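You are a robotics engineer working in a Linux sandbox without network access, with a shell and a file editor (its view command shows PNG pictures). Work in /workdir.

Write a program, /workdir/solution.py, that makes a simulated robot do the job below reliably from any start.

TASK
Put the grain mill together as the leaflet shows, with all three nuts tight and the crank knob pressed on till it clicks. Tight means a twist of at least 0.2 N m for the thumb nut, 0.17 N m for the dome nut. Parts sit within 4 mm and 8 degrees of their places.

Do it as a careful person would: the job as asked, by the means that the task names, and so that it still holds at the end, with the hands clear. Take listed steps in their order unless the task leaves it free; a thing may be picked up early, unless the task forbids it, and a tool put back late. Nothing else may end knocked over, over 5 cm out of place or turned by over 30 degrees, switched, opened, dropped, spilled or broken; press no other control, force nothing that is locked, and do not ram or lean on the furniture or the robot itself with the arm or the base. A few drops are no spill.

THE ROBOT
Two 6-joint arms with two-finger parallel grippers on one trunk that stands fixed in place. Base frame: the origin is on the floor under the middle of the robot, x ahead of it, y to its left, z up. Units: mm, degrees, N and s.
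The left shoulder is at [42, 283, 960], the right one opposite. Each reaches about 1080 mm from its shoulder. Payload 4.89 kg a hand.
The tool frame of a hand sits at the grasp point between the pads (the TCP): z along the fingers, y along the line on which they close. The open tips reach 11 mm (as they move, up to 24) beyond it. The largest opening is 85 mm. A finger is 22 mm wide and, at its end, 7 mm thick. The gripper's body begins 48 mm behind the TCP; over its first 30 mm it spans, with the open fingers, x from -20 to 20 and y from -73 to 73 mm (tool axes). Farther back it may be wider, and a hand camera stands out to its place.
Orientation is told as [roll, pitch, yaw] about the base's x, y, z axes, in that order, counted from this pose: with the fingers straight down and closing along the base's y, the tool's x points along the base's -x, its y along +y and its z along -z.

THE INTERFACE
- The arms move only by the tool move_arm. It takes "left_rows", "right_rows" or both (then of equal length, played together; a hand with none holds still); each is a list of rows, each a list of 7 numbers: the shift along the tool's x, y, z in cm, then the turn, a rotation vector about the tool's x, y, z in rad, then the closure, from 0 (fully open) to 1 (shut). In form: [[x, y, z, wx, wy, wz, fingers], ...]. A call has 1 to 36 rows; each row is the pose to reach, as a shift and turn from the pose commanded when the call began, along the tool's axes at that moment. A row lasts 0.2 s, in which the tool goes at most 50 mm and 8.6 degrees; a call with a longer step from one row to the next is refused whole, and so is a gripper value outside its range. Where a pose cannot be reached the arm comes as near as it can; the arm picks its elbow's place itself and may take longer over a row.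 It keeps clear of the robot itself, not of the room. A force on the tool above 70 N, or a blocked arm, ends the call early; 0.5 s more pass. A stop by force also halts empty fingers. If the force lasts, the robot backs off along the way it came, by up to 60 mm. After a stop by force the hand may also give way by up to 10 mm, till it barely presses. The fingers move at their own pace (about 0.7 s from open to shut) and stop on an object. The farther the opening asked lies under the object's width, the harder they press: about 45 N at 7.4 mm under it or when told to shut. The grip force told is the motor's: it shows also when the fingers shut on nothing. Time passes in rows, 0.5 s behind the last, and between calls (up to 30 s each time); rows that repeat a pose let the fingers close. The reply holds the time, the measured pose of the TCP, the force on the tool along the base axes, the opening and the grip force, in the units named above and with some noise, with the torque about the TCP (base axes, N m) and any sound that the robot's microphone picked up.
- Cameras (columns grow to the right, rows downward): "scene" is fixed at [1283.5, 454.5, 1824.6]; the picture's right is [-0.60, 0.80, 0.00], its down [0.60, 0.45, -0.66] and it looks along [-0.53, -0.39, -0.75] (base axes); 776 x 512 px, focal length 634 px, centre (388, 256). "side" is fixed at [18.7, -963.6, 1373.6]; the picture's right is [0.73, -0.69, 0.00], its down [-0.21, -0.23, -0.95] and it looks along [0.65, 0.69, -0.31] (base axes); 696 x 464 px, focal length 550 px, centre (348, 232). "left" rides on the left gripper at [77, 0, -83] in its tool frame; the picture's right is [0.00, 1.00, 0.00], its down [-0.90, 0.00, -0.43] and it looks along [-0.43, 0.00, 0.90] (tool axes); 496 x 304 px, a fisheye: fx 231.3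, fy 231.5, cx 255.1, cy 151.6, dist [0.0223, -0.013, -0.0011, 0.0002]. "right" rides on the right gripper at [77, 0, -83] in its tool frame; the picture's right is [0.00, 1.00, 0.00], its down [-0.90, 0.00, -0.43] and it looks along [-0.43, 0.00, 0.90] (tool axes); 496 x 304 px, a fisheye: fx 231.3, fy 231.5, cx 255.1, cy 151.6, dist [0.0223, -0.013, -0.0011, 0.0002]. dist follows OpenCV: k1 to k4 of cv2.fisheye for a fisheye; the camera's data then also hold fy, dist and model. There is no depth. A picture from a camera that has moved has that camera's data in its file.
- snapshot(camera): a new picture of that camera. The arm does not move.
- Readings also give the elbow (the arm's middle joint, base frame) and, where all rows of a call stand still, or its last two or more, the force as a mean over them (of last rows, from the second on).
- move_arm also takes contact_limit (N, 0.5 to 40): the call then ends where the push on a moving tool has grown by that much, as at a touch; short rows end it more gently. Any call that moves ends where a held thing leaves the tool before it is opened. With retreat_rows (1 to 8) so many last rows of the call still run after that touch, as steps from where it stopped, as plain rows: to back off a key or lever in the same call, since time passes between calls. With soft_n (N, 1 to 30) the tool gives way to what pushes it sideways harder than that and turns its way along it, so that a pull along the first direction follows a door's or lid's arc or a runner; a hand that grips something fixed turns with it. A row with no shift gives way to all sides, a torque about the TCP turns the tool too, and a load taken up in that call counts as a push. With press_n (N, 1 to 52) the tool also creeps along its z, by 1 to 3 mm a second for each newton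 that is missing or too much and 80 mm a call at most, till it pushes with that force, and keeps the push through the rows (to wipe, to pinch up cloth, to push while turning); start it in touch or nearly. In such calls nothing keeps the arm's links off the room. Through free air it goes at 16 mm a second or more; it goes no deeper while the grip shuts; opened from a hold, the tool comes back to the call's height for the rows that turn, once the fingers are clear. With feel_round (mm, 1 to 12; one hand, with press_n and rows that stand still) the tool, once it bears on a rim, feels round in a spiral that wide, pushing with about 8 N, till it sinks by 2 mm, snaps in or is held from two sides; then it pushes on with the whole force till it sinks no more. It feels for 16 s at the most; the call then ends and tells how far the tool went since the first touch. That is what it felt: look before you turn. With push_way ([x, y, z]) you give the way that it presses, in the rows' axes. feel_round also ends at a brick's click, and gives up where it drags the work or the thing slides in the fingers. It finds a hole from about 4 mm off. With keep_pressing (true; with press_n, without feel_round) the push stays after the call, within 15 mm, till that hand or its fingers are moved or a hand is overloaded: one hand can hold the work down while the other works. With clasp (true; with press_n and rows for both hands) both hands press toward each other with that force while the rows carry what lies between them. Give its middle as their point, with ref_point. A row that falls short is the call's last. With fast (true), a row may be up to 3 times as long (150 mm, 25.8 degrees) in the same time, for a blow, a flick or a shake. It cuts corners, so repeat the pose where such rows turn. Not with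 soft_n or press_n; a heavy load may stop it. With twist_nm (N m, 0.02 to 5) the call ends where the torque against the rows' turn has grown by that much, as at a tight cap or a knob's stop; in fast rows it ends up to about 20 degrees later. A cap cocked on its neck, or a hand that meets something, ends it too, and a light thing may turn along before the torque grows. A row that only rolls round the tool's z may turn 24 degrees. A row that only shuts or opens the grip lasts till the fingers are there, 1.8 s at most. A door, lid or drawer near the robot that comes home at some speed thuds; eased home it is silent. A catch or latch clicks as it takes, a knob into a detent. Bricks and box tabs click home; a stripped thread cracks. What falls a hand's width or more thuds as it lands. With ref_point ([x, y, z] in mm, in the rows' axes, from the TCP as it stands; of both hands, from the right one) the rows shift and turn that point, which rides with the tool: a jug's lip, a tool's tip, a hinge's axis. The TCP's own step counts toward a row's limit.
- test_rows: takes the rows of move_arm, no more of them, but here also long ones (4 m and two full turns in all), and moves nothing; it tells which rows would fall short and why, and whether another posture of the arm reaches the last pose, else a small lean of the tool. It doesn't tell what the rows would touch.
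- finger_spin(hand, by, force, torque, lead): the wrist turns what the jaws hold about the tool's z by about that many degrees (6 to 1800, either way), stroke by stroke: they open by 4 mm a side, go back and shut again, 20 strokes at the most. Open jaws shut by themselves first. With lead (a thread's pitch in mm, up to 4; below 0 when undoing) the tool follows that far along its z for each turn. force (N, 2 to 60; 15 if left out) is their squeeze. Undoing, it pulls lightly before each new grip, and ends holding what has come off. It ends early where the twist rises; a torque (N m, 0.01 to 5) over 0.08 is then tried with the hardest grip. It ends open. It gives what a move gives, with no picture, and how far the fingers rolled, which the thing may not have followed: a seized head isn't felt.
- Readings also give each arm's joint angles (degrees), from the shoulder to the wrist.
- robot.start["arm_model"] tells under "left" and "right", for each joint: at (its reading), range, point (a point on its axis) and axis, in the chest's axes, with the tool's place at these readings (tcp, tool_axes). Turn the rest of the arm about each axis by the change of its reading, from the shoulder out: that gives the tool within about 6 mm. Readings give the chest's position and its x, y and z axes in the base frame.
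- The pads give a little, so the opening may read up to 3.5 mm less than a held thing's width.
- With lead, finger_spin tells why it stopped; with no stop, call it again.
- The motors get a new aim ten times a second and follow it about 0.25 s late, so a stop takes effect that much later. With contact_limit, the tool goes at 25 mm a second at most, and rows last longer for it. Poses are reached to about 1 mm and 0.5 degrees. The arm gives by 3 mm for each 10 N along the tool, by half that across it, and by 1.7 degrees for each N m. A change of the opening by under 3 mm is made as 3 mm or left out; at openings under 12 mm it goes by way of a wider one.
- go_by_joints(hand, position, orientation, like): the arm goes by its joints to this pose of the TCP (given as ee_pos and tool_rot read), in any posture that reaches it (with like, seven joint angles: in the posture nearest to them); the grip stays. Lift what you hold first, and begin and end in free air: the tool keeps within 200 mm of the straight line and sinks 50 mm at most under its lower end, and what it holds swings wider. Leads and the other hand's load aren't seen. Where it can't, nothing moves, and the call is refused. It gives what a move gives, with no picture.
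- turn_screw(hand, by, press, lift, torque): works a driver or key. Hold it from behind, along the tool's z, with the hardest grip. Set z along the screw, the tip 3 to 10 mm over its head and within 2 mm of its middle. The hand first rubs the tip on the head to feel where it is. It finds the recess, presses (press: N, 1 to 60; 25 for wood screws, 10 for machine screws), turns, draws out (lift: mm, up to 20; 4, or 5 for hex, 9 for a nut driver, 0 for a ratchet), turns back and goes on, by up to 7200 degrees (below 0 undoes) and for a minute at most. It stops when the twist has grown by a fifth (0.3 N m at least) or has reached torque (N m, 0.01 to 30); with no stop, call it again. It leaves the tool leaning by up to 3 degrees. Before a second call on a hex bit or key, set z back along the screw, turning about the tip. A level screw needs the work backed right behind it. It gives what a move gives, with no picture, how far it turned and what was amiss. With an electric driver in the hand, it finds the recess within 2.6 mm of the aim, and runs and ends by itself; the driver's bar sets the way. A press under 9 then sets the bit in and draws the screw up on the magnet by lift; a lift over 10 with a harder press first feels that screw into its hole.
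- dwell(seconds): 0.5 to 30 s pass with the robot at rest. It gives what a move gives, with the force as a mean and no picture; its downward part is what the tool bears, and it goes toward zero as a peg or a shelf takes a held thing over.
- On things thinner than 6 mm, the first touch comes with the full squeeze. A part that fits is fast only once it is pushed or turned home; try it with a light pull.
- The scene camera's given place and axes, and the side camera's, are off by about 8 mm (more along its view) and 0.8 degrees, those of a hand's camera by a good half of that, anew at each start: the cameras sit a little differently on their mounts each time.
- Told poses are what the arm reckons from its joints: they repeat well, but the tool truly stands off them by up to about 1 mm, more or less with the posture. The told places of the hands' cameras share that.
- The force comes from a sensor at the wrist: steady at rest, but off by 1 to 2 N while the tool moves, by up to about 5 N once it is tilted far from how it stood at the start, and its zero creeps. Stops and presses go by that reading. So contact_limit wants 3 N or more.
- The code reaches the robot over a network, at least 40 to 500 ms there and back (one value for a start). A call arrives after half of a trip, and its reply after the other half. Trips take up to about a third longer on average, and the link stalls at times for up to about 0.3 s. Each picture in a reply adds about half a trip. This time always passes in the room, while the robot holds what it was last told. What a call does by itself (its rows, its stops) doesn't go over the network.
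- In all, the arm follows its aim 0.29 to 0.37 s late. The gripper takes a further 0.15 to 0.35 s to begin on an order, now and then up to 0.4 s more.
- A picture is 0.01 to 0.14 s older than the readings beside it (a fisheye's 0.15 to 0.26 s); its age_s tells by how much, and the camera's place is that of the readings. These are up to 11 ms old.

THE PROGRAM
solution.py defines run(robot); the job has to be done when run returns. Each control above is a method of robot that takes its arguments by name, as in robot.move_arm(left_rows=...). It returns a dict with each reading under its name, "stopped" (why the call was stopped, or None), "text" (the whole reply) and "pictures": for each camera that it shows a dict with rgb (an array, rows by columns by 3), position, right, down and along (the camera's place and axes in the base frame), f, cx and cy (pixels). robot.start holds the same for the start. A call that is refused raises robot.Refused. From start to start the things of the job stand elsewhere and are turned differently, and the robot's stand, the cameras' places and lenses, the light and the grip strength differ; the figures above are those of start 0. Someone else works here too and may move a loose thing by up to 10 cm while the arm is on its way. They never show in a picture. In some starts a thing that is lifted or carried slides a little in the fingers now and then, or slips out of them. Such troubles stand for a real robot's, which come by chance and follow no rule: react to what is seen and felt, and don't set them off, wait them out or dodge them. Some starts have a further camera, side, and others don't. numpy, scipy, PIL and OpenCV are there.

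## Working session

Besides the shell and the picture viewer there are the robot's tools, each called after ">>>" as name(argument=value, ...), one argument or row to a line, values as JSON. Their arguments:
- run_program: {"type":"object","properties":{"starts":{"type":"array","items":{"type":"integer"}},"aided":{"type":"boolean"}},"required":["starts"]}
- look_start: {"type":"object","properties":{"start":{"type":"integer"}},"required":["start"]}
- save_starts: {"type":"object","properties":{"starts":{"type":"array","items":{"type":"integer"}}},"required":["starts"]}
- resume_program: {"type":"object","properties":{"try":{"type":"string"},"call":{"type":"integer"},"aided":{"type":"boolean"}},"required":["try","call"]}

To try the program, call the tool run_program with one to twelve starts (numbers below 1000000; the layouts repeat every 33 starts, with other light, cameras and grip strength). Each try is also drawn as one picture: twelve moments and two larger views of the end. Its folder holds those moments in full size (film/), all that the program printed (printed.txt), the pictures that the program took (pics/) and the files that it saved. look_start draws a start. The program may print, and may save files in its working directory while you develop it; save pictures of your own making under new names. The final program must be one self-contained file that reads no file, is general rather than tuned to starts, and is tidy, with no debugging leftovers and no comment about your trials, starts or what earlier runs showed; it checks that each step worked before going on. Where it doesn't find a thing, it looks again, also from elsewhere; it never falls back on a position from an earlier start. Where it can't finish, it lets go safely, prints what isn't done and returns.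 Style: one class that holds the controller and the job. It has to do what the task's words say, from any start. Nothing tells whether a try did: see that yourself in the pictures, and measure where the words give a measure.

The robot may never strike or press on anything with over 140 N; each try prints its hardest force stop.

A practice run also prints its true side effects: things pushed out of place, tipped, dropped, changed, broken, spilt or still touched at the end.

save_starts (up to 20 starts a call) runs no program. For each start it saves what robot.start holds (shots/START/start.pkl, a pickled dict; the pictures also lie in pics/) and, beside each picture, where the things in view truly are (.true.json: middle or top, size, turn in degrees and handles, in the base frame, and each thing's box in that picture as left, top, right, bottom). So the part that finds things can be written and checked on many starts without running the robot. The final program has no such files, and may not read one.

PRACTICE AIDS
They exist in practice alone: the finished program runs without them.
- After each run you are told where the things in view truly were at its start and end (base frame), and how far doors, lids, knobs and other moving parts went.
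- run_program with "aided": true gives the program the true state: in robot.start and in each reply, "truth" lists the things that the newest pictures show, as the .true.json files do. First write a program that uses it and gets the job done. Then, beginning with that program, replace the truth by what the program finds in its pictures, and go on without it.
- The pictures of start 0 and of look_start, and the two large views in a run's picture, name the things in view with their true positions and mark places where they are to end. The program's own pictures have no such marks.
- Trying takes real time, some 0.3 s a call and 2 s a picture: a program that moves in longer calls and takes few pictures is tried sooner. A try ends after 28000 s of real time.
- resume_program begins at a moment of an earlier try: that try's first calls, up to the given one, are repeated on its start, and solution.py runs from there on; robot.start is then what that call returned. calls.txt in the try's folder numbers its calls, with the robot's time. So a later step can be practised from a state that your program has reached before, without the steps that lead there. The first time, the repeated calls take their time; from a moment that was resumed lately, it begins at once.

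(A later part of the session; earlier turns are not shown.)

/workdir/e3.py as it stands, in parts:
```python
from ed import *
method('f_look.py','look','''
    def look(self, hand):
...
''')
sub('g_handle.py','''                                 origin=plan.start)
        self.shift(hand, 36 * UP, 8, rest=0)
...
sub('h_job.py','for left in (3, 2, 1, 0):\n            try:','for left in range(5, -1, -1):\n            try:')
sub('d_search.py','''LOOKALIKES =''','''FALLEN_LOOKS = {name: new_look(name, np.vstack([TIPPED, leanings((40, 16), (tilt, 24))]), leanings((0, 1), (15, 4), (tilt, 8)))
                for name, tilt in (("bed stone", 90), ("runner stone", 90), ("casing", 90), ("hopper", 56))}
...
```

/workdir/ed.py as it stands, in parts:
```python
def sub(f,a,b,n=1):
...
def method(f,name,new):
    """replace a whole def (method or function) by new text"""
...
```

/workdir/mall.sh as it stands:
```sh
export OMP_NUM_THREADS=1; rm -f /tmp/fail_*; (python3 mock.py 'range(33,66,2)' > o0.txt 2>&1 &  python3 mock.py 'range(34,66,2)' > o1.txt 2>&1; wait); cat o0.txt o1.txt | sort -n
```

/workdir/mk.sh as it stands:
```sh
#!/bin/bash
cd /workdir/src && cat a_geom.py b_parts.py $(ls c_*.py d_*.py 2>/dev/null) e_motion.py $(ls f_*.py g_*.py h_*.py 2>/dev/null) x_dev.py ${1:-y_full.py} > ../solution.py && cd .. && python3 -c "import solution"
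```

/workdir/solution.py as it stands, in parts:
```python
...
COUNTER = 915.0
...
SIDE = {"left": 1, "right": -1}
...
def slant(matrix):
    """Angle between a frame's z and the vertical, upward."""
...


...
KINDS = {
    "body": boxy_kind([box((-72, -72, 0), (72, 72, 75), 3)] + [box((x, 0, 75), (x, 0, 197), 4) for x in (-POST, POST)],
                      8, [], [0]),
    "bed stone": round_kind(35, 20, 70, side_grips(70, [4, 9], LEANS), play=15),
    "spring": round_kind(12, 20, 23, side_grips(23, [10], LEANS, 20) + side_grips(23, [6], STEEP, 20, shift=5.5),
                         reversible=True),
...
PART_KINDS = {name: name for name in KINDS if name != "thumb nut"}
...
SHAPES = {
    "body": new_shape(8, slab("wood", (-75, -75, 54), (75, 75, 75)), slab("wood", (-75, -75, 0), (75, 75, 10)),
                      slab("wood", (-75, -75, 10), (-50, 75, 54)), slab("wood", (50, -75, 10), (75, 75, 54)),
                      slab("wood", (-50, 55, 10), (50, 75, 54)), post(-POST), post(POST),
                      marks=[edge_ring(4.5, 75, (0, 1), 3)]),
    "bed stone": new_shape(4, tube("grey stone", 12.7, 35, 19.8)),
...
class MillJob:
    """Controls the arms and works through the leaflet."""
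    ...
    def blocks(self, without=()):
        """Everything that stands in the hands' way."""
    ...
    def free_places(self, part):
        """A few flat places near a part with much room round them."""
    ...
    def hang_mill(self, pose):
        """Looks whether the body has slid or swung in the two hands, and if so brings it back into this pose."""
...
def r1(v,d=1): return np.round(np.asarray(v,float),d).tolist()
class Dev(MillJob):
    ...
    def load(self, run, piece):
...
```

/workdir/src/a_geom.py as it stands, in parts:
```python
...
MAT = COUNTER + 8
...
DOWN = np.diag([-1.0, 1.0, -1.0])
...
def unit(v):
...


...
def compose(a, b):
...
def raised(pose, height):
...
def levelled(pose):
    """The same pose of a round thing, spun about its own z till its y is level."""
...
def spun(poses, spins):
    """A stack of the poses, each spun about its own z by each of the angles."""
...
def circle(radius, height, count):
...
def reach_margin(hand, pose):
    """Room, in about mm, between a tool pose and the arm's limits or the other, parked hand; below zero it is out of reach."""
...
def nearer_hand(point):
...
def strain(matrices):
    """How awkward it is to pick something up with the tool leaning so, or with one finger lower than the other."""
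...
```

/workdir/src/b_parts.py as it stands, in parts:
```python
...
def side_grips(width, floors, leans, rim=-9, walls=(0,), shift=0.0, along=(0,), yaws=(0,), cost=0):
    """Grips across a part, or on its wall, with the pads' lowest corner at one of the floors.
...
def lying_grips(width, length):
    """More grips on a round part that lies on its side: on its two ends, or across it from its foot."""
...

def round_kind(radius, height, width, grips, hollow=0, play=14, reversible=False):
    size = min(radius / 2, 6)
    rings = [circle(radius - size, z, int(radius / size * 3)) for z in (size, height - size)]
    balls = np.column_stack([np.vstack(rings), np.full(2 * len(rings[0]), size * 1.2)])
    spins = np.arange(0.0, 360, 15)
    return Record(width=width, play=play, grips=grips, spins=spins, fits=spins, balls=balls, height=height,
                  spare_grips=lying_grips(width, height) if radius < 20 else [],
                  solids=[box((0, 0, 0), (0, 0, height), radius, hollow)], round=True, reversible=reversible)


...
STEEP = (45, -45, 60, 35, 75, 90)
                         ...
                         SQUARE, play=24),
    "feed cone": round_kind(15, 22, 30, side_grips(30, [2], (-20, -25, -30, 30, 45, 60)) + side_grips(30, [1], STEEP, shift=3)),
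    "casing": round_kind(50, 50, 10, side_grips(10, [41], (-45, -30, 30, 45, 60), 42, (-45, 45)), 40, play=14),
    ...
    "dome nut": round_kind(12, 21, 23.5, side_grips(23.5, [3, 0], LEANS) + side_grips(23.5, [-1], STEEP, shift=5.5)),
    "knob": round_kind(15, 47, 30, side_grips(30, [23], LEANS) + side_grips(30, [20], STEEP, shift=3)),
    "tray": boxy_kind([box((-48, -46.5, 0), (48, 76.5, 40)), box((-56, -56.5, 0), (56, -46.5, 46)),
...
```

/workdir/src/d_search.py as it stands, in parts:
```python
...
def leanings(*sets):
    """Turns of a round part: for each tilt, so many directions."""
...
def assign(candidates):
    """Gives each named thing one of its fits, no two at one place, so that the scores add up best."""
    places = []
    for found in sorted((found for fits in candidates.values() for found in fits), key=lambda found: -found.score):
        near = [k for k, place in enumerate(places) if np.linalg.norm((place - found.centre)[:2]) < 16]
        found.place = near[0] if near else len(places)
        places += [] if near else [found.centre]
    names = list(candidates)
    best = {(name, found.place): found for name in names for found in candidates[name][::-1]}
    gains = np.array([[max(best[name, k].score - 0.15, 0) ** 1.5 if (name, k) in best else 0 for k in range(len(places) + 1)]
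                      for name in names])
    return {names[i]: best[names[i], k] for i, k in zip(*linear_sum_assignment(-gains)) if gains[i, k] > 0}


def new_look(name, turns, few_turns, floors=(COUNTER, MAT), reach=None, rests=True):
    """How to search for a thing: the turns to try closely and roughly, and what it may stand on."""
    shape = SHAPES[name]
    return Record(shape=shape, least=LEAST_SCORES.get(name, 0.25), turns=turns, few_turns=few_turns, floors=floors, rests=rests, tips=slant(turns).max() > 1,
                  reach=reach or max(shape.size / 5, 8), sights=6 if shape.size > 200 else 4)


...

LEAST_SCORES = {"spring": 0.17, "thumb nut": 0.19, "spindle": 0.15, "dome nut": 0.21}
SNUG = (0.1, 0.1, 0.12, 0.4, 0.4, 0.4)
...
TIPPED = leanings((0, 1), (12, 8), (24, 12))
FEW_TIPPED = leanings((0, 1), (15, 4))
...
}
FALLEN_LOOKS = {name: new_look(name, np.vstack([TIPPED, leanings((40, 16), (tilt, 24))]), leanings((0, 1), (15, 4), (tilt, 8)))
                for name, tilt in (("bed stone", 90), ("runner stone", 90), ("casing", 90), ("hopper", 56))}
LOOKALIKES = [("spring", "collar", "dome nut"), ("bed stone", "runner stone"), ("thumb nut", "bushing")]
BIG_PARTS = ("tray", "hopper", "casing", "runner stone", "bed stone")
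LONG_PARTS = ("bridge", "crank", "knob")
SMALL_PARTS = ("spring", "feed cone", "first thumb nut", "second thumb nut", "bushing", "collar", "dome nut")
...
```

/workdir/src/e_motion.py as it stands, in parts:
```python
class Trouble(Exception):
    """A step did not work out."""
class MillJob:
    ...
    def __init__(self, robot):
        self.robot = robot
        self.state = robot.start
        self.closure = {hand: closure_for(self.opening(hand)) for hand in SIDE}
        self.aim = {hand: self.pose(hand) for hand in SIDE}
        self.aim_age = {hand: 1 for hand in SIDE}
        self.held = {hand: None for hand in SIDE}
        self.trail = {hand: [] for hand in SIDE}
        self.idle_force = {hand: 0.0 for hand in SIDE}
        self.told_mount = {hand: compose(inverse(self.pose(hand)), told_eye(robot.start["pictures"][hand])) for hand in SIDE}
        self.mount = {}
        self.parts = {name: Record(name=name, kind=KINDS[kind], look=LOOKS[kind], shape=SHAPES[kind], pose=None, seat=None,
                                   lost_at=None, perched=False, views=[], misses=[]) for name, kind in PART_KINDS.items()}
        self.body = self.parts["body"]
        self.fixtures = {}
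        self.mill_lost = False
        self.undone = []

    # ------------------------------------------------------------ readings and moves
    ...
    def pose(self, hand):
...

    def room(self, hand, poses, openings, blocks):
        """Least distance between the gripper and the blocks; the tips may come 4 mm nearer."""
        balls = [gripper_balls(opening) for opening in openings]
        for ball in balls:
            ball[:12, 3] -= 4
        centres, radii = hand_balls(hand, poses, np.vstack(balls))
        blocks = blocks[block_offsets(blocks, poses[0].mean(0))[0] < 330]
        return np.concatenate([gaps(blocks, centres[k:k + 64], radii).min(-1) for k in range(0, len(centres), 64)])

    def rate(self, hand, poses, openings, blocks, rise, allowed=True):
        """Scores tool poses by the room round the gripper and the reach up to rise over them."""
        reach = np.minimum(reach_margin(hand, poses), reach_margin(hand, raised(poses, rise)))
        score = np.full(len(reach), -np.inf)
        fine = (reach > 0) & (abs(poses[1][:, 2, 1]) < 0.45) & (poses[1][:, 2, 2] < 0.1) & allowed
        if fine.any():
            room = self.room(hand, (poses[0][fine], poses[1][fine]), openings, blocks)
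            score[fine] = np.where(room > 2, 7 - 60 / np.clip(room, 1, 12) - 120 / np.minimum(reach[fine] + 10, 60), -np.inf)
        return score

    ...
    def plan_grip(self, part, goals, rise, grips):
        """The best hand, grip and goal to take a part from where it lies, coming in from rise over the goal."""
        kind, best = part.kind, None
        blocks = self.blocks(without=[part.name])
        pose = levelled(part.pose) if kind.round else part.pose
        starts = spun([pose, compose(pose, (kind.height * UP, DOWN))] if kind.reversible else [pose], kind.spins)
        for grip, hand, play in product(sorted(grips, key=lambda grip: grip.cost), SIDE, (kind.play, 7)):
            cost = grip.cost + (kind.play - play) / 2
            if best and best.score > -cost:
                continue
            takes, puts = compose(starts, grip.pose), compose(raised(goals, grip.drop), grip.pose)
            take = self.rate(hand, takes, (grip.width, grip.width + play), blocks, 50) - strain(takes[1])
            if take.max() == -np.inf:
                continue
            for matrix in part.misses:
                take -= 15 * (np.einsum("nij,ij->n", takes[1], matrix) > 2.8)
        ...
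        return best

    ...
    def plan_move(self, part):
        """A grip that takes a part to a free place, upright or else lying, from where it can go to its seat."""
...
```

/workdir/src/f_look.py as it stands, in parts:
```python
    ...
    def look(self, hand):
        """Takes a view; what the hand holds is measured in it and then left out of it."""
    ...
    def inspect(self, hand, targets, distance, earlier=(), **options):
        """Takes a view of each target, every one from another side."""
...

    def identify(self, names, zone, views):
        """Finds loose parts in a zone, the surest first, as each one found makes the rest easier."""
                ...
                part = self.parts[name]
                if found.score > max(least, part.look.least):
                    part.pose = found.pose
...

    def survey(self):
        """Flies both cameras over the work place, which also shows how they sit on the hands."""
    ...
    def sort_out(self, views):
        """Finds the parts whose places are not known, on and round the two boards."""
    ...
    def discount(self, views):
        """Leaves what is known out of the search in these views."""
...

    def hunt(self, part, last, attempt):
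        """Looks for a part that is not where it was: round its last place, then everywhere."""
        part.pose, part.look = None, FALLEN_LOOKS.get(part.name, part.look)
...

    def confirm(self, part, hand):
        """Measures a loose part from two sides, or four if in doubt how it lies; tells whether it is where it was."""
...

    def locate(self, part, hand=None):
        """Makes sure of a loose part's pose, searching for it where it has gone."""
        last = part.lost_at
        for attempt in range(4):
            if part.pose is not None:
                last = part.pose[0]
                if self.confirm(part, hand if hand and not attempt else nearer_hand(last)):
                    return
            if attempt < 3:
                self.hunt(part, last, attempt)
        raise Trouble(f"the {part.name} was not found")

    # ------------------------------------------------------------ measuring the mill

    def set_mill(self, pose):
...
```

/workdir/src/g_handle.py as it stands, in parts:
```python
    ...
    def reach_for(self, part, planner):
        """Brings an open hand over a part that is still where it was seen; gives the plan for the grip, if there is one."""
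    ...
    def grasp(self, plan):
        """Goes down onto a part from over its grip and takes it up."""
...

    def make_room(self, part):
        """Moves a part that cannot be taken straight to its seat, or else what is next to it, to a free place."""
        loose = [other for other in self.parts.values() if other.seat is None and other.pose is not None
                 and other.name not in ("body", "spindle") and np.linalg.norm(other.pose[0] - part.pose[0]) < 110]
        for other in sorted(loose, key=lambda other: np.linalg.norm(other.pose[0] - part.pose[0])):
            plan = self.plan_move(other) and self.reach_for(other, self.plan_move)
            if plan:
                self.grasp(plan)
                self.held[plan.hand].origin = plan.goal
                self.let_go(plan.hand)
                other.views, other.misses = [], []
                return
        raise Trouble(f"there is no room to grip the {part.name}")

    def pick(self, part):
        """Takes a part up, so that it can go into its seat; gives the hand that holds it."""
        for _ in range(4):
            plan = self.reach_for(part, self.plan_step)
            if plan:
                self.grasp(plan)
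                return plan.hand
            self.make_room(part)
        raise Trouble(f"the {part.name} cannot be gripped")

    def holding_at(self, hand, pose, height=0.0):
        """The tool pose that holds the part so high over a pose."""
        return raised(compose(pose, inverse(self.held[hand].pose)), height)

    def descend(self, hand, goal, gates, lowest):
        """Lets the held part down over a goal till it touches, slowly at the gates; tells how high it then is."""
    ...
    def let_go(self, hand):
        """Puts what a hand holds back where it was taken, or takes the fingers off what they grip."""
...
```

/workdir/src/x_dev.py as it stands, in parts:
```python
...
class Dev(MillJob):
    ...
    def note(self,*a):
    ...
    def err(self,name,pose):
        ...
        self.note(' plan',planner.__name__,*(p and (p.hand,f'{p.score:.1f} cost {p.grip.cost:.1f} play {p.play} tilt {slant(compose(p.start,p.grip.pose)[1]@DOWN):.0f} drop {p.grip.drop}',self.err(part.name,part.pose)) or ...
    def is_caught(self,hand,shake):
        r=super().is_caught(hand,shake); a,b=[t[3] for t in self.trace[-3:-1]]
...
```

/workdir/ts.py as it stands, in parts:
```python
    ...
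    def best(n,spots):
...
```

View /workdir/v_h.png

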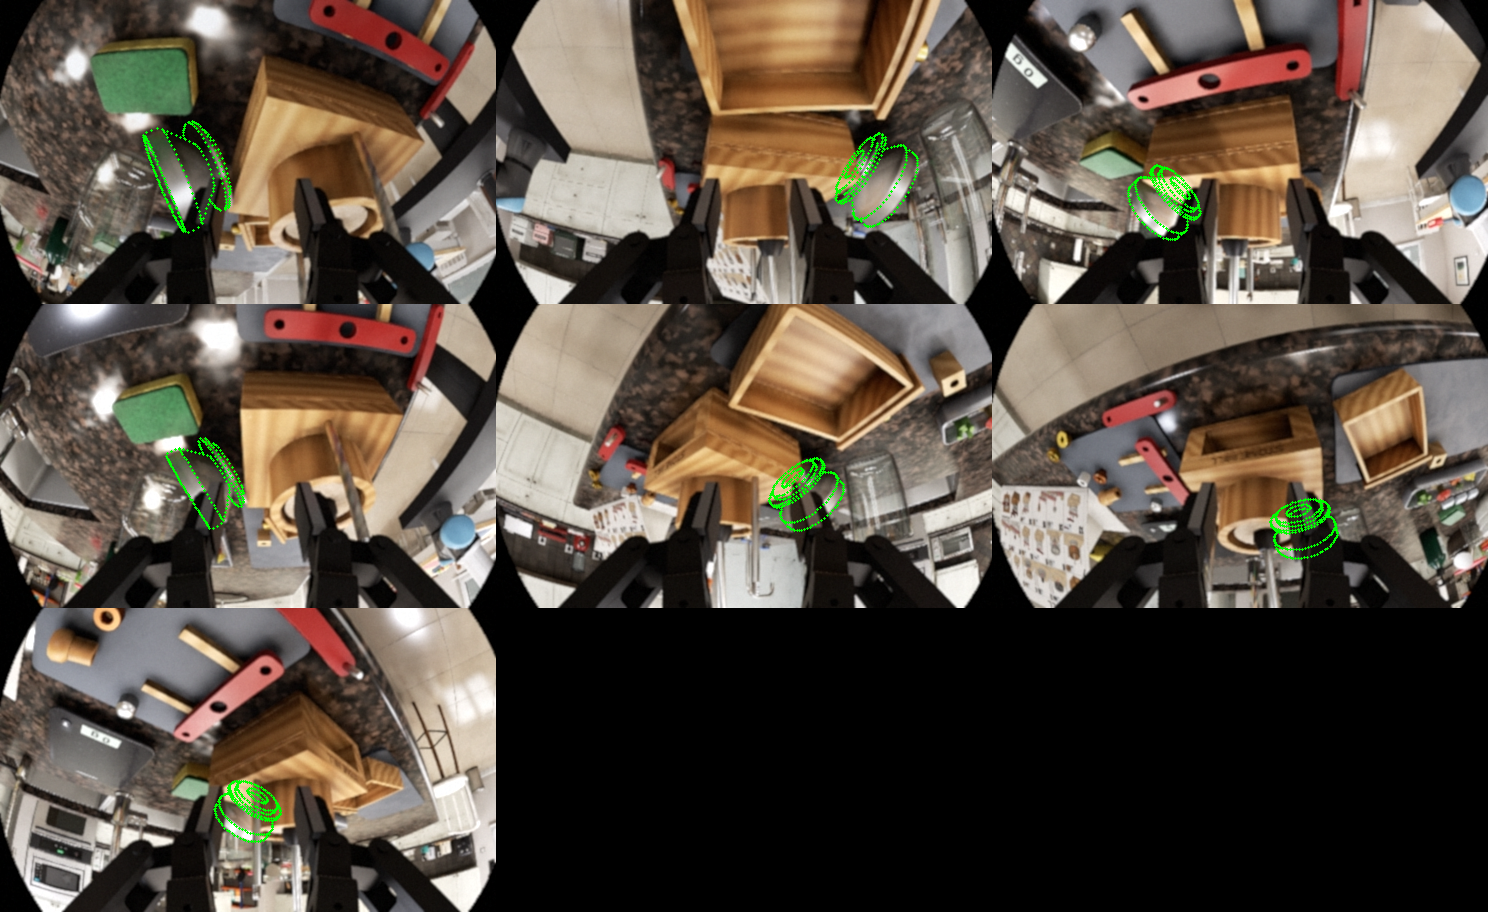

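```bash
cd /workdir && cat > e4.py <<'EOF'
from ed import *
method('f_look.py','hunt','''
    def hunt(self, part, attempt):
        """Looks for a part that is not where it was: round its last place and the mill's foot, then everywhere."""
        part.pose, part.look = None, FALLEN_LOOKS.get(part.name, part.look)
        if part.lost_at is not None and attempt < 2:
            ring = np.append(part.lost_at[:2], MAT + 15) + circle(60 + 60 * attempt, 0, 3 + 2 * attempt)
            outward = (ring - self.body.pose[0]) * [1, 1, 0]
            ring += unit(outward) * np.maximum(135 - np.linalg.norm(outward, axis=1, keepdims=True), 0)
            views = self.inspect(nearer_hand(part.lost_at), ring, 240 + 30 * attempt, part.views)
            self.discount(views)
            self.identify([part.name], np.array([ring.min(0) - 85, ring.max(0) + 85])[:, :2], views, 0.75)
            return
        for name in BIG_PARTS + LONG_PARTS + SMALL_PARTS:
            if self.parts[name].seat is None:
                self.parts[name].pose = None
        views = self.survey()
        self.sort_out(views)
        self.identify([part.name], self.fixtures["small board"][0][:2] + [[-130, -280], [300, 950]], views, 0.85)
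''')
method('f_look.py','locate','''
    def locate(self, part, hand=None):
        """Makes sure of a loose part's pose, searching for it where it has gone."""
        if part.pose is not None:
            if self.confirm(part, hand or nearer_hand(part.pose[0])):
                return
            part.lost_at = part.pose[0]
        for attempt in range(3):
            self.hunt(part, attempt)
            if part.pose is not None and self.confirm(part, nearer_hand(part.pose[0])):
                return
        part.pose = None
        raise Trouble(f"the {part.name} was not found")
''')
sub('f_look.py','def identify(self, names, zone, views):','def identify(self, names, zone, views, strictness=1.0):')
sub('f_look.py','max(least, part.look.least)','max(least, strictness * part.look.least)')
sub('d_search.py','''gains = np.array([[max(best[name, k].score - 0.15, 0) ** 1.5 if (name, k) in best else 0 for k in range(len(places) + 1)]
                      for name in names])
''','''scores = np.array([[best[name, k].score if (name, k) in best else 0 for k in range(len(places) + 1)] for name in names])
    gains = np.maximum(scores - 0.15, scores / 20) ** 1.5
''')
sub('d_search.py','LEAST_SCORES = {"spring": 0.17,','LEAST_SCORES = {"hopper": 0.17, "spring": 0.17,')
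sub('x_dev.py','''def hunt(self, part, last, attempt):
        super().hunt(part,last,attempt)''','''def hunt(self, part, attempt):
        super().hunt(part,attempt)''')
EOF
python3 e4.py && ./mk.sh && sed -i 's/^S.darkness=.*/S.front_signs=lambda view,pose: (abs(wrap(yaw_of(pose[1])-J.true_yaw))<5,)*2/; s/rot_z(t\[.yaw.\]))$/rot_z(t["yaw"])); s.true_yaw=t["yaw"]/' mock.py && export OMP_NUM_THREADS=1 && python3 mock.py '[33,35,55]'; grep -n "def circle" -A4 src/a_geom.py
```

```text
0 cpu15 t1429 n394 p154 MOVE[-52.0, 8.0]-91 SHIFT[-60.0, -167.0, 15.0]w30t90 knob:r-8/t8 {}
2 cpu18 t1458 n399 p160 missing spring MOVE[-13.0, 19.0]-90 MOVE[0.0, 0.0]-86 SHIFT[-20.0, 580.0, 8.0]w5t0 tray:l-0/t0 {}
22 cpu20 t1404 n387 p153 MOVE[-4.0, 25.0]2 SHIFT[-70.0, -180.0, 0.0]w23.5t0 dome nu:r-8/t15 !!feed cone: there is no room to grip the feed cone @put_in>pick SHIFT[-70.0, -204.0, 15.0]w47t90 knob:r-12/t11 {}
116:def circle(radius, height, count):
117-    angle = np.arange(count) * 2 * np.pi / count
118-    return np.column_stack([radius * np.cos(angle), radius * np.sin(angle), np.full(count, float(height))])
119-
120-
```

```bash
cd /workdir && cat > e5.py <<'EOF'
from ed import *
sub('d_search.py','LEAST_SCORES = {"hopper": 0.17, "spring": 0.17,','LEAST_SCORES = {"spring": 0.17,')
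method('d_search.py','new_look','''
def new_look(name, turns, few_turns, floors=(COUNTER, MAT), reach=None, rests=True, least=0.25):
    """How to search for a thing: the turns to try closely and roughly, what it may stand on, and the least score."""
    shape = SHAPES[name]
    return Record(shape=shape, least=LEAST_SCORES.get(name, least), turns=turns, few_turns=few_turns, floors=floors,
                  rests=rests, tips=slant(turns).max() > 1, reach=reach or max(shape.size / 5, 8),
                  sights=6 if shape.size > 200 else 4)
''')
sub('d_search.py','''FALLEN_LOOKS = {name: new_look(name, np.vstack([TIPPED, leanings((40, 16), (tilt, 24))]), leanings((0, 1), (15, 4), (tilt, 8)))
''','''FALLEN_LOOKS = {name: new_look(name, np.vstack([TIPPED, leanings((40, 16), (tilt, 24))]),
                               np.vstack([FEW_TIPPED, leanings((tilt, 8))]), least=0.17)
''')
EOF
python3 e5.py; ./mk.sh; ls runs/034_start121/pics | head -40; python3 - <<'EOF'
import pickle,sys
sys.path.insert(0,'/workdir')
from solution import *
T0=pickle.load(open('/workdir/truth0.pkl','rb'))
for t in T0[22]: print(t['name'],t['centre'],t['tilt'],t['yaw'])
d=pickle.load(open('/tmp/fail_22_feed .pkl','rb'))
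print({n:r1(p[0]) for n,p in d['fixtures'].items()})
for n,p in d['parts'].items(): print(n,r1(p.pose[0]-d['fixtures']['small board'][0]),round(slant(p.pose[1])),r1(p.pose[1][:,2],2))
EOF
```

```text
000_left.json
000_left.png
000_right.json
000_right.png
000_scene.json
000_scene.png
000_side.json
000_side.png
002_left.json
002_left.png
003_right.json
003_right.png
006_left.json
006_left.png
007_right.json
007_right.png
009_left.json
009_left.png
010_right.json
010_right.png
013_left.json
013_left.png
014_right.json
014_right.png
016_left.json
016_left.png
017_right.json
017_right.png
020_left.json
020_left.png
021_right.json
021_right.png
025_right.json
025_right.png
028_right.json
028_right.png
030_right.json
030_right.png
033_right.json
033_right.png
mill body [618.0, 54.0, 1013.0] 0 -92.0
bed stone [548.0, 580.0, 932.0] 18 139.0
mill spring [725.0, -240.0, 933.0] 0 -90.0
runner stone [596.0, 427.0, 934.0] 0 27.0
mill spindle [706.0, 344.0, 1011.0] 0 -92.0
feed cone [759.0, -195.0, 931.0] 25 105.0
stone casing [729.0, 423.0, 948.0] 0 -97.0
grain hopper [694.0, 574.0, 951.0] 0 -92.0
mill bridge [650.0, -63.0, 938.0] 0 0.0
bronze bushing [540.0, -88.0, 925.0] 0 118.0
nylon collar [632.0, -211.0, 933.0] 0 -1.0
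mill crank [640.0, -120.0, 948.0] 0 0.0
flour tray [675.0, 232.0, 946.0] 0 -81.0
thumb nut [558.0, -190.0, 930.0] 0 -79.0
thumb nut [575.0, -242.0, 930.0] 0 -90.0
dome nut [675.0, -240.0, 933.0] 0 -90.0
{'small board': [649.8, -156.4, 915.0], 'long board': [647.2, 400.5, 914.5], 'scale': [791.2, -152.1, 912.6], 'sponge': [830.0, 28.8, 913.9], 'leaflet': [661.4, -278.2, 913.8]}
body [-35.0, 235.0, 0.0] 0 [0.0, 0.0, 1.0]
bed stone [-35.0, 235.0, 75.0] 0 [0.0, 0.0, 1.0]
spring [-35.0, 235.0, 75.0] 0 [0.0, 0.0, 1.0]
runner stone [-35.0, 235.0, 95.0] 0 [0.0, 0.0, 1.0]
spindle [-35.0, 235.0, 58.0] 0 [0.0, 0.0, 1.0]
feed cone [105.4, -39.8, 6.1] 22 [0.37, -0.02, 0.93]
casing [79.2, 579.3, 7.6] 0 [-0.0, 0.0, 1.0]
hopper [44.5, 730.3, 7.7] 0 [0.0, 0.0, 1.0]
bridge [0.4, 92.0, 17.4] 0 [0.0, -0.0, 1.0]
bushing [-109.7, 67.0, -0.2] 0 [-0.0, -0.0, 1.0]
collar [-17.9, -56.0, 7.6] 0 [-0.0, -0.0, 1.0]
crank [-55.0, 35.0, 17.4] 0 [-0.0, 0.0, 1.0]
dome nut [-70.0, -180.0, 0.0] 0 [0.0, -0.0, 1.0]
knob [118.4, -15.4, 9.6] 79 [0.11, 0.98, 0.19]
tray [24.2, 390.3, 7.9] 0 [0.0, -0.01, 1.0]
first thumb nut [-92.0, -34.8, 7.4] 0 [0.0, 0.0, 1.0]
second thumb nut [-74.9, -86.8, 7.4] 0 [-0.0, 0.0, 1.0]
```

```bash
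cd /workdir && python3 -c "
import cv2,numpy as np
d='runs/034_start121/pics/'
I=lambda n: cv2.resize(cv2.imread(d+n+'.png'),None,fx=1.6,fy=1.6,interpolation=cv2.INTER_CUBIC)
cv2.imwrite('v_22.png',np.vstack([np.hstack([I('025_right'),I('028_right')]),np.hstack([I('030_right'),I('033_right')])]))"
```

```text
(no output)
```

View /workdir/v_22.png

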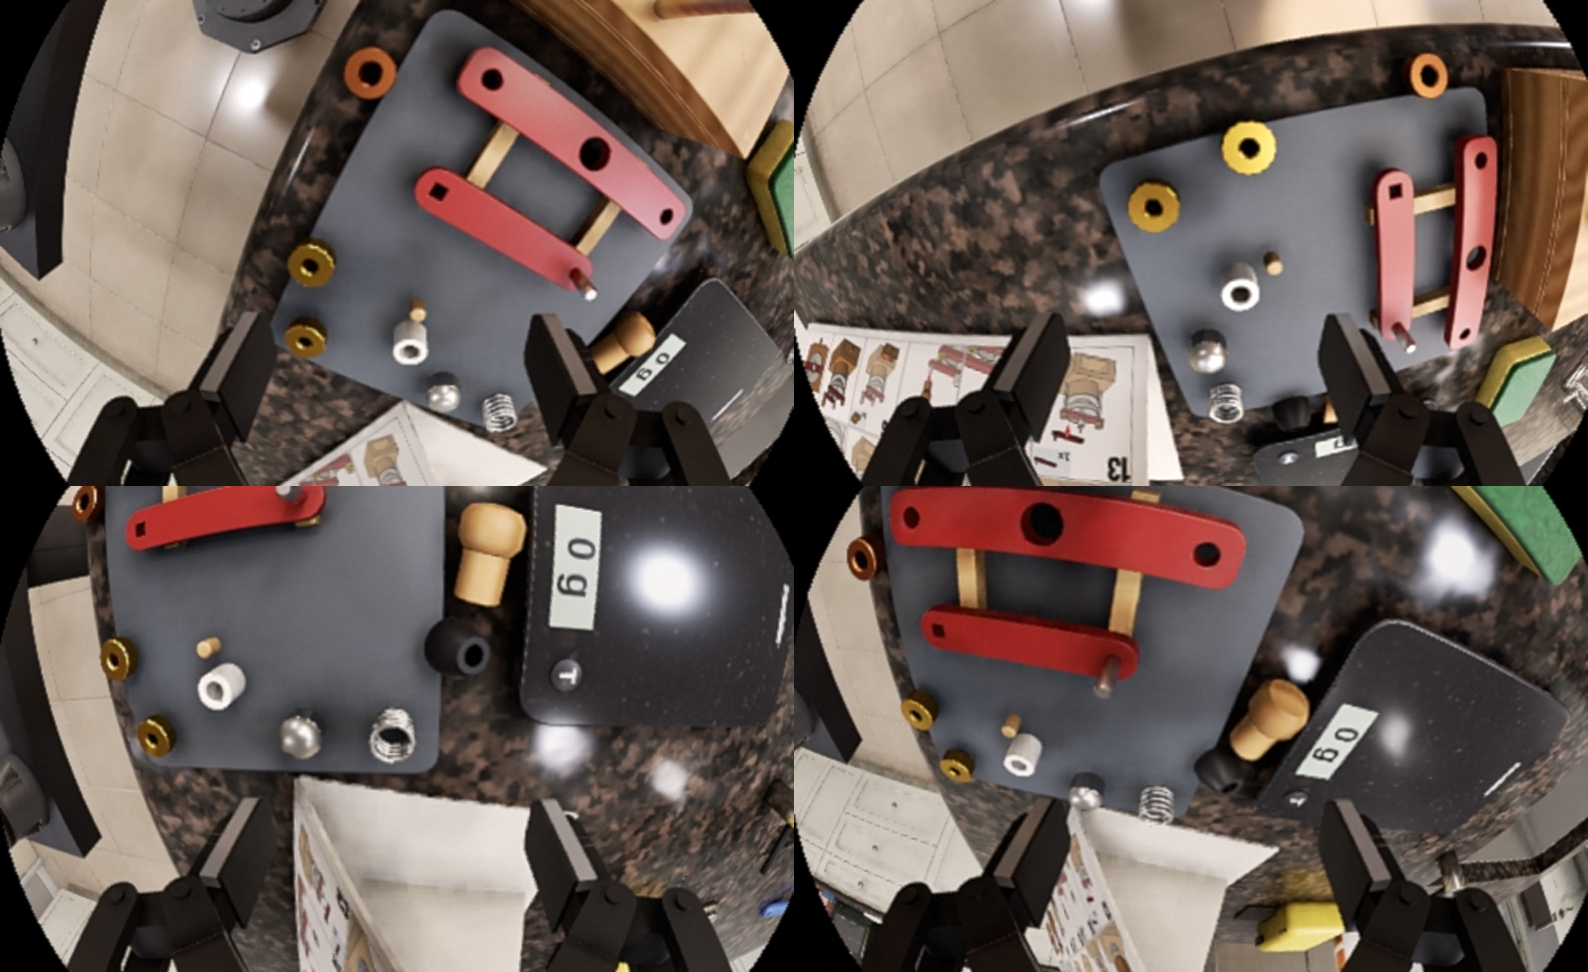

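```bash
cd /workdir && cat > e6.py <<'EOF'
from ed import *
sub('b_parts.py','def round_kind(radius, height, width, grips, hollow=0, play=14, reversible=False):','def round_kind(radius, height, width, grips, hollow=0, play=14, reversible=False, spare_grips=()):')
sub('b_parts.py','spare_grips=lying_grips(width, height) if radius < 20 else [],','spare_grips=[*lying_grips(width, height), *spare_grips] if radius < 20 else [],')
sub('b_parts.py','''side_grips(30, [1], STEEP, shift=3)),''','''side_grips(30, [1], STEEP, shift=3),
                            spare_grips=side_grips(28.5, [8], (0, -20, 20), cost=3)),''')
sub('b_parts.py','''side_grips(30, [20], STEEP, shift=3)),''','''side_grips(30, [20], STEEP, shift=3),
                       spare_grips=side_grips(21, [-2], (90, -90), shift=7, cost=-3)),''')
EOF
python3 e6.py; ./mk.sh; export OMP_NUM_THREADS=1;  python3 mock.py '[55]'
```

```text
22 cpu20 t1404 n387 p153 MOVE[-4.0, 25.0]2 SHIFT[-70.0, -180.0, 0.0]w23.5t0 dome nu:r-8/t15 !!feed cone: there is no room to grip the feed cone @put_in>pick SHIFT[-70.0, -204.0, 15.0]w47t90 knob:r-12/t11 {}
```

```bash
cd /workdir && cat > l22.py <<'EOF'
import pickle,sys
from solution import *
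d=pickle.load(open('/tmp/fail_22_feed .pkl','rb'))
j=MillJob.__new__(MillJob); j.__dict__.update(d)
for n,p in j.parts.items(): p.kind=KINDS[PART_KINDS[n]]
for name in('feed cone','knob'):
    part=j.parts[name]; kind=part.kind; blocks=j.blocks(without=[name]); pose=levelled(part.pose); starts=spun([pose],kind.spins)
    print(name,[r1(p-j.fixtures['small board'][0]) for p in j.free_places(part)])
    for g in [*kind.grips,*kind.spare_grips]:
        takes=compose(starts,g.pose); reach=np.minimum(reach_margin('right',takes),reach_margin('right',raised(takes,50)))
        fine=(abs(takes[1][:, 2, 1]) < 0.45) & (takes[1][:, 2, 2] < 0.1)
        room=np.where(fine,j.room('right',takes,(g.width,g.width+7),blocks),-99); k=room.argmax(); k2=np.where(reach>0,room,-99).argmax()
        print('  ',g.width,round(g.cost,1),r1(g.pose[0]),round(slant(g.pose[1]@DOWN)),'room',r1(room[k]),'reach',r1(reach[k]),'| reachable',r1(room[k2]),r1(reach[k2]),'tilt',round(slant(takes[1][k2]@DOWN)))
EOF
OMP_NUM_THREADS=1 python3 l22.py; grep -n "def gripper_balls" -A22 src/a_geom.py
```

```text
feed cone [[40.0, -30.0, 8.3], [-20.0, 500.0, 7.6], [-70.0, -240.0, 0.0]]
   30 1.3 [-4.4, 0.0, 28.2] 20 room -4.6 reach 28.7 | reachable -4.6 28.7 tilt 25
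   30 1.7 [-5.4, 0.0, 28.3] 25 room -3.0 reach 28.9 | reachable -3.0 28.9 tilt 28
   30 2.0 [-6.4, 0.0, 28.2] 30 room -4.1 reach -3.6 | reachable -4.2 104.1 tilt 15
   30 2.0 [6.4, 0.0, 28.2] 30 room -4.1 reach -3.6 | reachable -4.2 21.7 tilt 15
   30 3.0 [9.1, 0.0, 26.7] 45 room -2.8 reach 17.0 | reachable -2.8 17.0 tilt 28
   30 4.0 [11.1, 0.0, 23.5] 60 room -5.0 reach -16.9 | reachable -5.3 27.2 tilt 39
   30 4.5 [12.1, 0.0, 25.7] 45 room -2.2 reach 17.3 | reachable -2.2 17.3 tilt 28
   30 4.5 [-12.1, 0.0, 25.7] 45 room -2.2 reach 93.0 | reachable -2.2 93.0 tilt 28
   30 5.5 [14.1, 0.0, 22.5] 60 room -4.1 reach -16.8 | reachable -5.3 27.5 tilt 39
   30 3.8 [10.4, 0.0, 26.9] 35 room -2.2 reach 20.7 | reachable -2.2 20.7 tilt 19
   30 6.5 [15.4, 0.0, 17.8] 75 room -3.4 reach -18.8 | reachable -5.3 38.7 tilt 57
   30 7.5 [15.9, 0.0, 12.0] 90 room -36.0 reach -31.3 | reachable -60.7 13.1 tilt 71
   22 3 [-16.9, 0.0, 11.0] 90 room -99.0 reach 103.0 | reachable -99.0 103.0 tilt 68
   22 3 [-16.9, 0.0, 11.0] 90 room -99.0 reach 103.0 | reachable -99.0 103.0 tilt 68
   30 5.3 [18.1, 0.0, 5.7] 110 room -63.0 reach -10.6 | reachable -63.0 2.3 tilt 91
   30 6.3 [16.5, 0.0, 3.9] 125 room -99.0 reach -151.9 | reachable -99.0 -151.9 tilt 147
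   30 5.3 [-18.1, 0.0, 5.7] 110 room -63.0 reach 99.5 | reachable -63.0 99.5 tilt 88
   30 6.3 [-16.5, 0.0, 3.9] 125 room -99.0 reach 100.8 | reachable -99.0 100.8 tilt 103
   28.5 3.0 [0.0, 0.0, 32.0] 0 room -21.3 reach 29.5 | reachable -21.3 29.5 tilt 22
   28.5 4.3 [-4.4, 0.0, 34.3] 20 room -2.0 reach 104.0 | reachable -2.0 104.0 tilt 11
   28.5 4.3 [4.4, 0.0, 34.3] 20 room -2.0 reach 23.1 | reachable -2.0 23.1 tilt 11
knob [[40.0, -30.0, 8.3], [-30.0, 510.0, 7.6], [-40.0, 600.0, 7.6]]
   30 0.0 [0.0, 0.0, 46.9] 0 room -32.3 reach -69.7 | reachable -32.3 -69.7 tilt 79
   30 1.0 [-3.3, 0.0, 48.9] 15 room -11.4 reach -17.2 | reachable -26.2 -33.6 tilt 64
   30 1.0 [3.3, 0.0, 48.9] 15 room -32.0 reach -17.2 | reachable -58.9 -110.2 tilt 94
   30 1.7 [-5.4, 0.0, 49.3] 25 room -7.9 reach 15.5 | reachable -7.9 15.5 tilt 55
   30 2.0 [6.4, 0.0, 49.2] 30 room -27.0 reach 30.8 | reachable -27.0 30.8 tilt 50
   30 3.0 [9.1, 0.0, 47.7] 45 room -6.9 reach 61.0 | reachable -6.9 61.0 tilt 36
   30 4.0 [11.1, 0.0, 44.5] 60 room -7.0 reach 85.5 | reachable -7.0 85.5 tilt 24
   30 4.5 [12.1, 0.0, 44.7] 45 room -5.8 reach 61.0 | reachable -5.8 61.0 tilt 36
   30 4.5 [-12.1, 0.0, 44.7] 45 room -5.8 reach 61.0 | reachable -5.8 61.0 tilt 36
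   30 5.5 [14.1, 0.0, 41.5] 60 room -5.8 reach 85.5 | reachable -5.8 85.5 tilt 24
   30 3.8 [10.4, 0.0, 45.9] 35 room -16.4 reach -28.8 | reachable -16.4 47.1 tilt 45
   30 6.5 [15.4, 0.0, 36.8] 75 room -5.0 reach 93.4 | reachable -5.0 93.4 tilt 4
   30 7.5 [15.9, 0.0, 31.0] 90 room -4.2 reach 119.4 | reachable -4.2 119.4 tilt 19
   47 3 [-14.3, 0.0, 23.5] 90 room -6.8 reach 119.0 | reachable -6.8 119.0 tilt 19
   47 3 [-14.3, 0.0, 23.5] 90 room -6.8 reach 14.5 | reachable -6.8 14.5 tilt 19
   30 5.3 [18.1, 0.0, 29.7] 110 room -3.8 reach 76.1 | reachable -3.8 76.1 tilt 34
   30 6.3 [16.5, 0.0, 27.9] 125 room -18.4 reach 43.3 | reachable -18.4 43.3 tilt 48
   30 5.3 [-18.1, 0.0, 29.7] 110 room -6.5 reach 76.1 | reachable -6.5 76.1 tilt 34
   30 6.3 [-16.5, 0.0, 27.9] 125 room -18.4 reach 43.3 | reachable -18.4 43.3 tilt 48
   21 6.5 [20.4, 0.0, 9.0] 90 room 1.4 reach 118.3 | reachable 1.4 118.3 tilt 19
   21 6.5 [-20.4, 0.0, 9.0] 90 room -4.4 reach 110.4 | reachable -4.4 110.4 tilt 11
179:def gripper_balls(opening):
180-    """The gripper as balls (x, y, z, radius) in the tool frame; the first twelve are the fingertips."""
181-    half, tip = opening / 2, tip_reach(opening)
182-    swing = 0.585 - np.arcsin((half - 5.6) / 57.15)
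183-    corner = vec(30.6 + 32 * np.cos(swing), -83.4 + 32 * np.sin(swing))
184-    side = [(x, half + 3.5, tip - z, 3.5) for x in (-8, 0, 8) for z in (3.2, 9)]
185-    tips = len(side)
186-    side += [(x, half + 5.3, tip - z, 5.3) for x in (-6, 6) for z in (16, 24, 32)]
187-    side += [(x, half + 14, tip - 42, 8) for x in (-6, 6)]
188-    side += [(x, y, z, 6) for x in (-13.5, 13.5) for y, z in np.linspace((12.7, -77), (half + 7, tip - 44), 6)]
189-    side += [(x, y, z, 9) for x in (-5, 5) for y, z in np.linspace((half + 24, tip - 52), corner, 4)]
190-    side += [(x, y, -54, 6) for x in (-14, 14) for y in (6, 18)]
191-    side += [(0, y, -z, 20) for y in (8, 22) for z in (68, 85, 100)]
192-    side = np.array(side, float)
193-    mirror = side * [1, -1, 1, 1]
194-    body = [(0, 0, -z, 43) for z in (128, 155, 185, 215)]
195-    body += [(-40, 0, -97, 21), (-40, 0, -112, 21), (83, 0, -100, 27), (55, 0, -118, 15)]
196-    return np.vstack([side[:tips], mirror[:tips], side[tips:], mirror[tips:], body])
197-
198-
199-def hand_balls(hand, pose, balls):
200-    """Centres and radii of the tool's balls and the wrist's housings at these tool poses."""
201-    centres = np.concatenate([carried(pose, balls[:, :3]), arm_posture(hand, pose).joints], -2)
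```

```bash
cd /workdir && cat > e7.py <<'EOF'
from ed import *
sub('b_parts.py',''',
                            spare_grips=side_grips(28.5, [8], (0, -20, 20), cost=3)),''','),')
sub('e_motion.py','def rate(self, hand, poses, openings, blocks, rise, allowed=True):','def rate(self, hand, poses, openings, blocks, rise, allowed=True, leeway=0):')
sub('e_motion.py','openings, blocks)\n            score[fine]','openings, blocks) + leeway\n            score[fine]')
sub('e_motion.py','(grip.width, grip.width + play), blocks, 50) - strain(takes[1])','(grip.width, grip.width + play), blocks, 50, leeway=self.leeway) - strain(takes[1])')
sub('e_motion.py','        self.mill_lost = False\n','        self.mill_lost = False\n        self.leeway = 0\n')
method('g_handle.py','make_room','''
    def make_room(self, part):
        """Moves a part that cannot be taken straight to its seat, or else what is next to it; tells whether it could."""
        loose = [other for other in self.parts.values() if other.seat is None and other.pose is not None
                 and other.name not in ("body", "spindle") and np.linalg.norm(other.pose[0] - part.pose[0]) < 110]
        for other in sorted(loose, key=lambda other: np.linalg.norm(other.pose[0] - part.pose[0])):
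            plan = self.plan_move(other) and self.reach_for(other, self.plan_move)
            if plan:
                self.grasp(plan)
                self.held[plan.hand].origin = plan.goal
                self.let_go(plan.hand)
                other.views, other.misses = [], []
                return True
        return False
''')
method('g_handle.py','pick','''
    def pick(self, part):
        """Takes a part up, so that it can go into its seat; gives the hand that holds it.

        Where no room can be made, the fingers are let come nearer to what stands round it."""
        self.leeway = 0
        for _ in range(7):
            plan = self.reach_for(part, self.plan_step)
            if plan:
                self.grasp(plan)
                return plan.hand
            if not self.make_room(part):
                self.leeway = min(self.leeway + 2, 6)
        raise Trouble(f"there is no room to grip the {part.name}")
''')
EOF
python3 e7.py; ./mk.sh; export OMP_NUM_THREADS=1; time bash mall.sh | cut -c1-250
```

```text
0 cpu16 t1429 n394 p154 MOVE[-52.0, 8.0]-91 SHIFT[-60.0, -167.0, 15.0]w30t90 knob:r-8/t8 {}
1 cpu12 t1380 n384 p149 MOVE[-2.0, 4.0]-93 collar:r-21/t14 knob:r-18/t22 {}
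2 cpu19 t1458 n399 p160 missing spring MOVE[-13.0, 19.0]-90 MOVE[0.0, 0.0]-86 SHIFT[-20.0, 580.0, 8.0]w5t0 tray:l-0/t0 {}
3 cpu15 t1370 n376 p147 SHIFT[-10.0, 510.0, 9.0]w30t0 feed co:r-8/t10 spring:r-20/t15 feed co:l-15/t30 {}
4 cpu12 t1379 n382 p149 MOVE[2.0, 4.0]-12 collar:r-16/t15 {}
5 cpu12 t1404 n385 p149 MOVE[1.0, 3.0]-91 {}
6 cpu14 t1328 n366 p141 spring:r-16/t28 feed co:r-16/t45 {}
7 cpu12 t1373 n385 p151 MOVE[-5.0, 12.0]2 {}
8 cpu16 t1404 n388 p154 MOVE[-30.0, 13.0]-5 SHIFT[-20.0, 580.0, 10.0]w5t0 tray:l-0/t1 {}
9 cpu13 t1377 n382 p149 MOVE[2.0, 12.0]3 {}
10 cpu13 t1383 n383 p149 MOVE[-42.0, 14.0]0 crank:r-28/t30 {}
11 cpu36 t1435 n393 p154 MOVE[11.0, 5.0]5 SHIFT[-18.0, 531.0, 9.0]w8t0 crank:l-0/t0 knob:r-21/t18 {}
12 cpu12 t1383 n385 p150 MOVE[1.0, 10.0]80 {}
13 cpu11 t1354 n375 p147 MOVE[-28.0, 8.0]-13 knob:r-21/t25 {}
14 cpu36 t1401 n387 p151 SHIFT[79.0, 688.0, 8.0]w8t0 crank:l-1/t0 {}
15 cpu12 t1351 n381 p149 missing spring MOVE[1.0, 15.0]-12 {}
16 cpu16 t1389 n384 p147 SHIFT[-70.0, -204.0, 15.0]w47t90 knob:r-12/t9 {}
17 cpu12 t1431 n397 p157 MOVE[-3.0, 16.0]-90 MOVE[0.0, 0.0]-85 {}
18 cpu11 t1379 n373 p145 collar:r-41/t36 knob:r-20/t16 {}
19 cpu12 t1419 n394 p155 MOVE[-1.0, 23.0]-90 MOVE[0.0, 0.0]-90 {}
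20 cpu12 t1331 n371 p143 {}
21 cpu18 t1419 n396 p154 MOVE[37.0, 1.0]-1 SHIFT[-60.0, -100.0, 18.0]w20t90 collar:r-15/t15 collar:r-19/t30 {}
22 cpu20 t1455 n400 p160 MOVE[-4.0, 25.0]2 SHIFT[-70.0, -180.0, 0.0]w23.5t0 dome nu:r-8/t15 SHIFT[40.0, -54.0, 23.0]w21t90 knob:r-27/t19 {}
24 cpu13 t1390 n384 p149 MOVE[-0.0, 9.0]-10 collar:r-15/t15 {}
25 cpu14 t1359 n375 p143 {}
27 cpu13 t1380 n384 p148 MOVE[3.0, 12.0]7 {}
28 cpu11 t1384 n377 p148 MOVE[-91.0, 33.0]100 knob:r-23/t25 {}
29 cpu13 t1367 n382 p149 MOVE[1.0, 13.0]-9 {}
real	4m15.335s
user	6m23.911s
sys	0m40.100s
```

```bash
cd /workdir && cat > e8.py <<'EOF'
from ed import *
sub('x_dev.py','    def is_caught(self','''    def hang_mill(self,pose):
        a=dict(self.aim); t=time.process_time(); super().hang_mill(pose)
        self.note('  hang',[r1(self.aim[h][0]-a[h][0]) for h in SIDE],f'{time.process_time()-t:.0f}s',self.err('body',pose))
    def is_caught(self''')
EOF
python3 e8.py; ./mk.sh; tail -5 solution.py
```

```text
        pickle.dump(self.metas,open('metas.pkl','wb')); pickle.dump(self.trace,open('trace.pkl','wb'))
def run(robot):
    j=Dev(robot)
    try: j.run()
    finally: j.dump()
```

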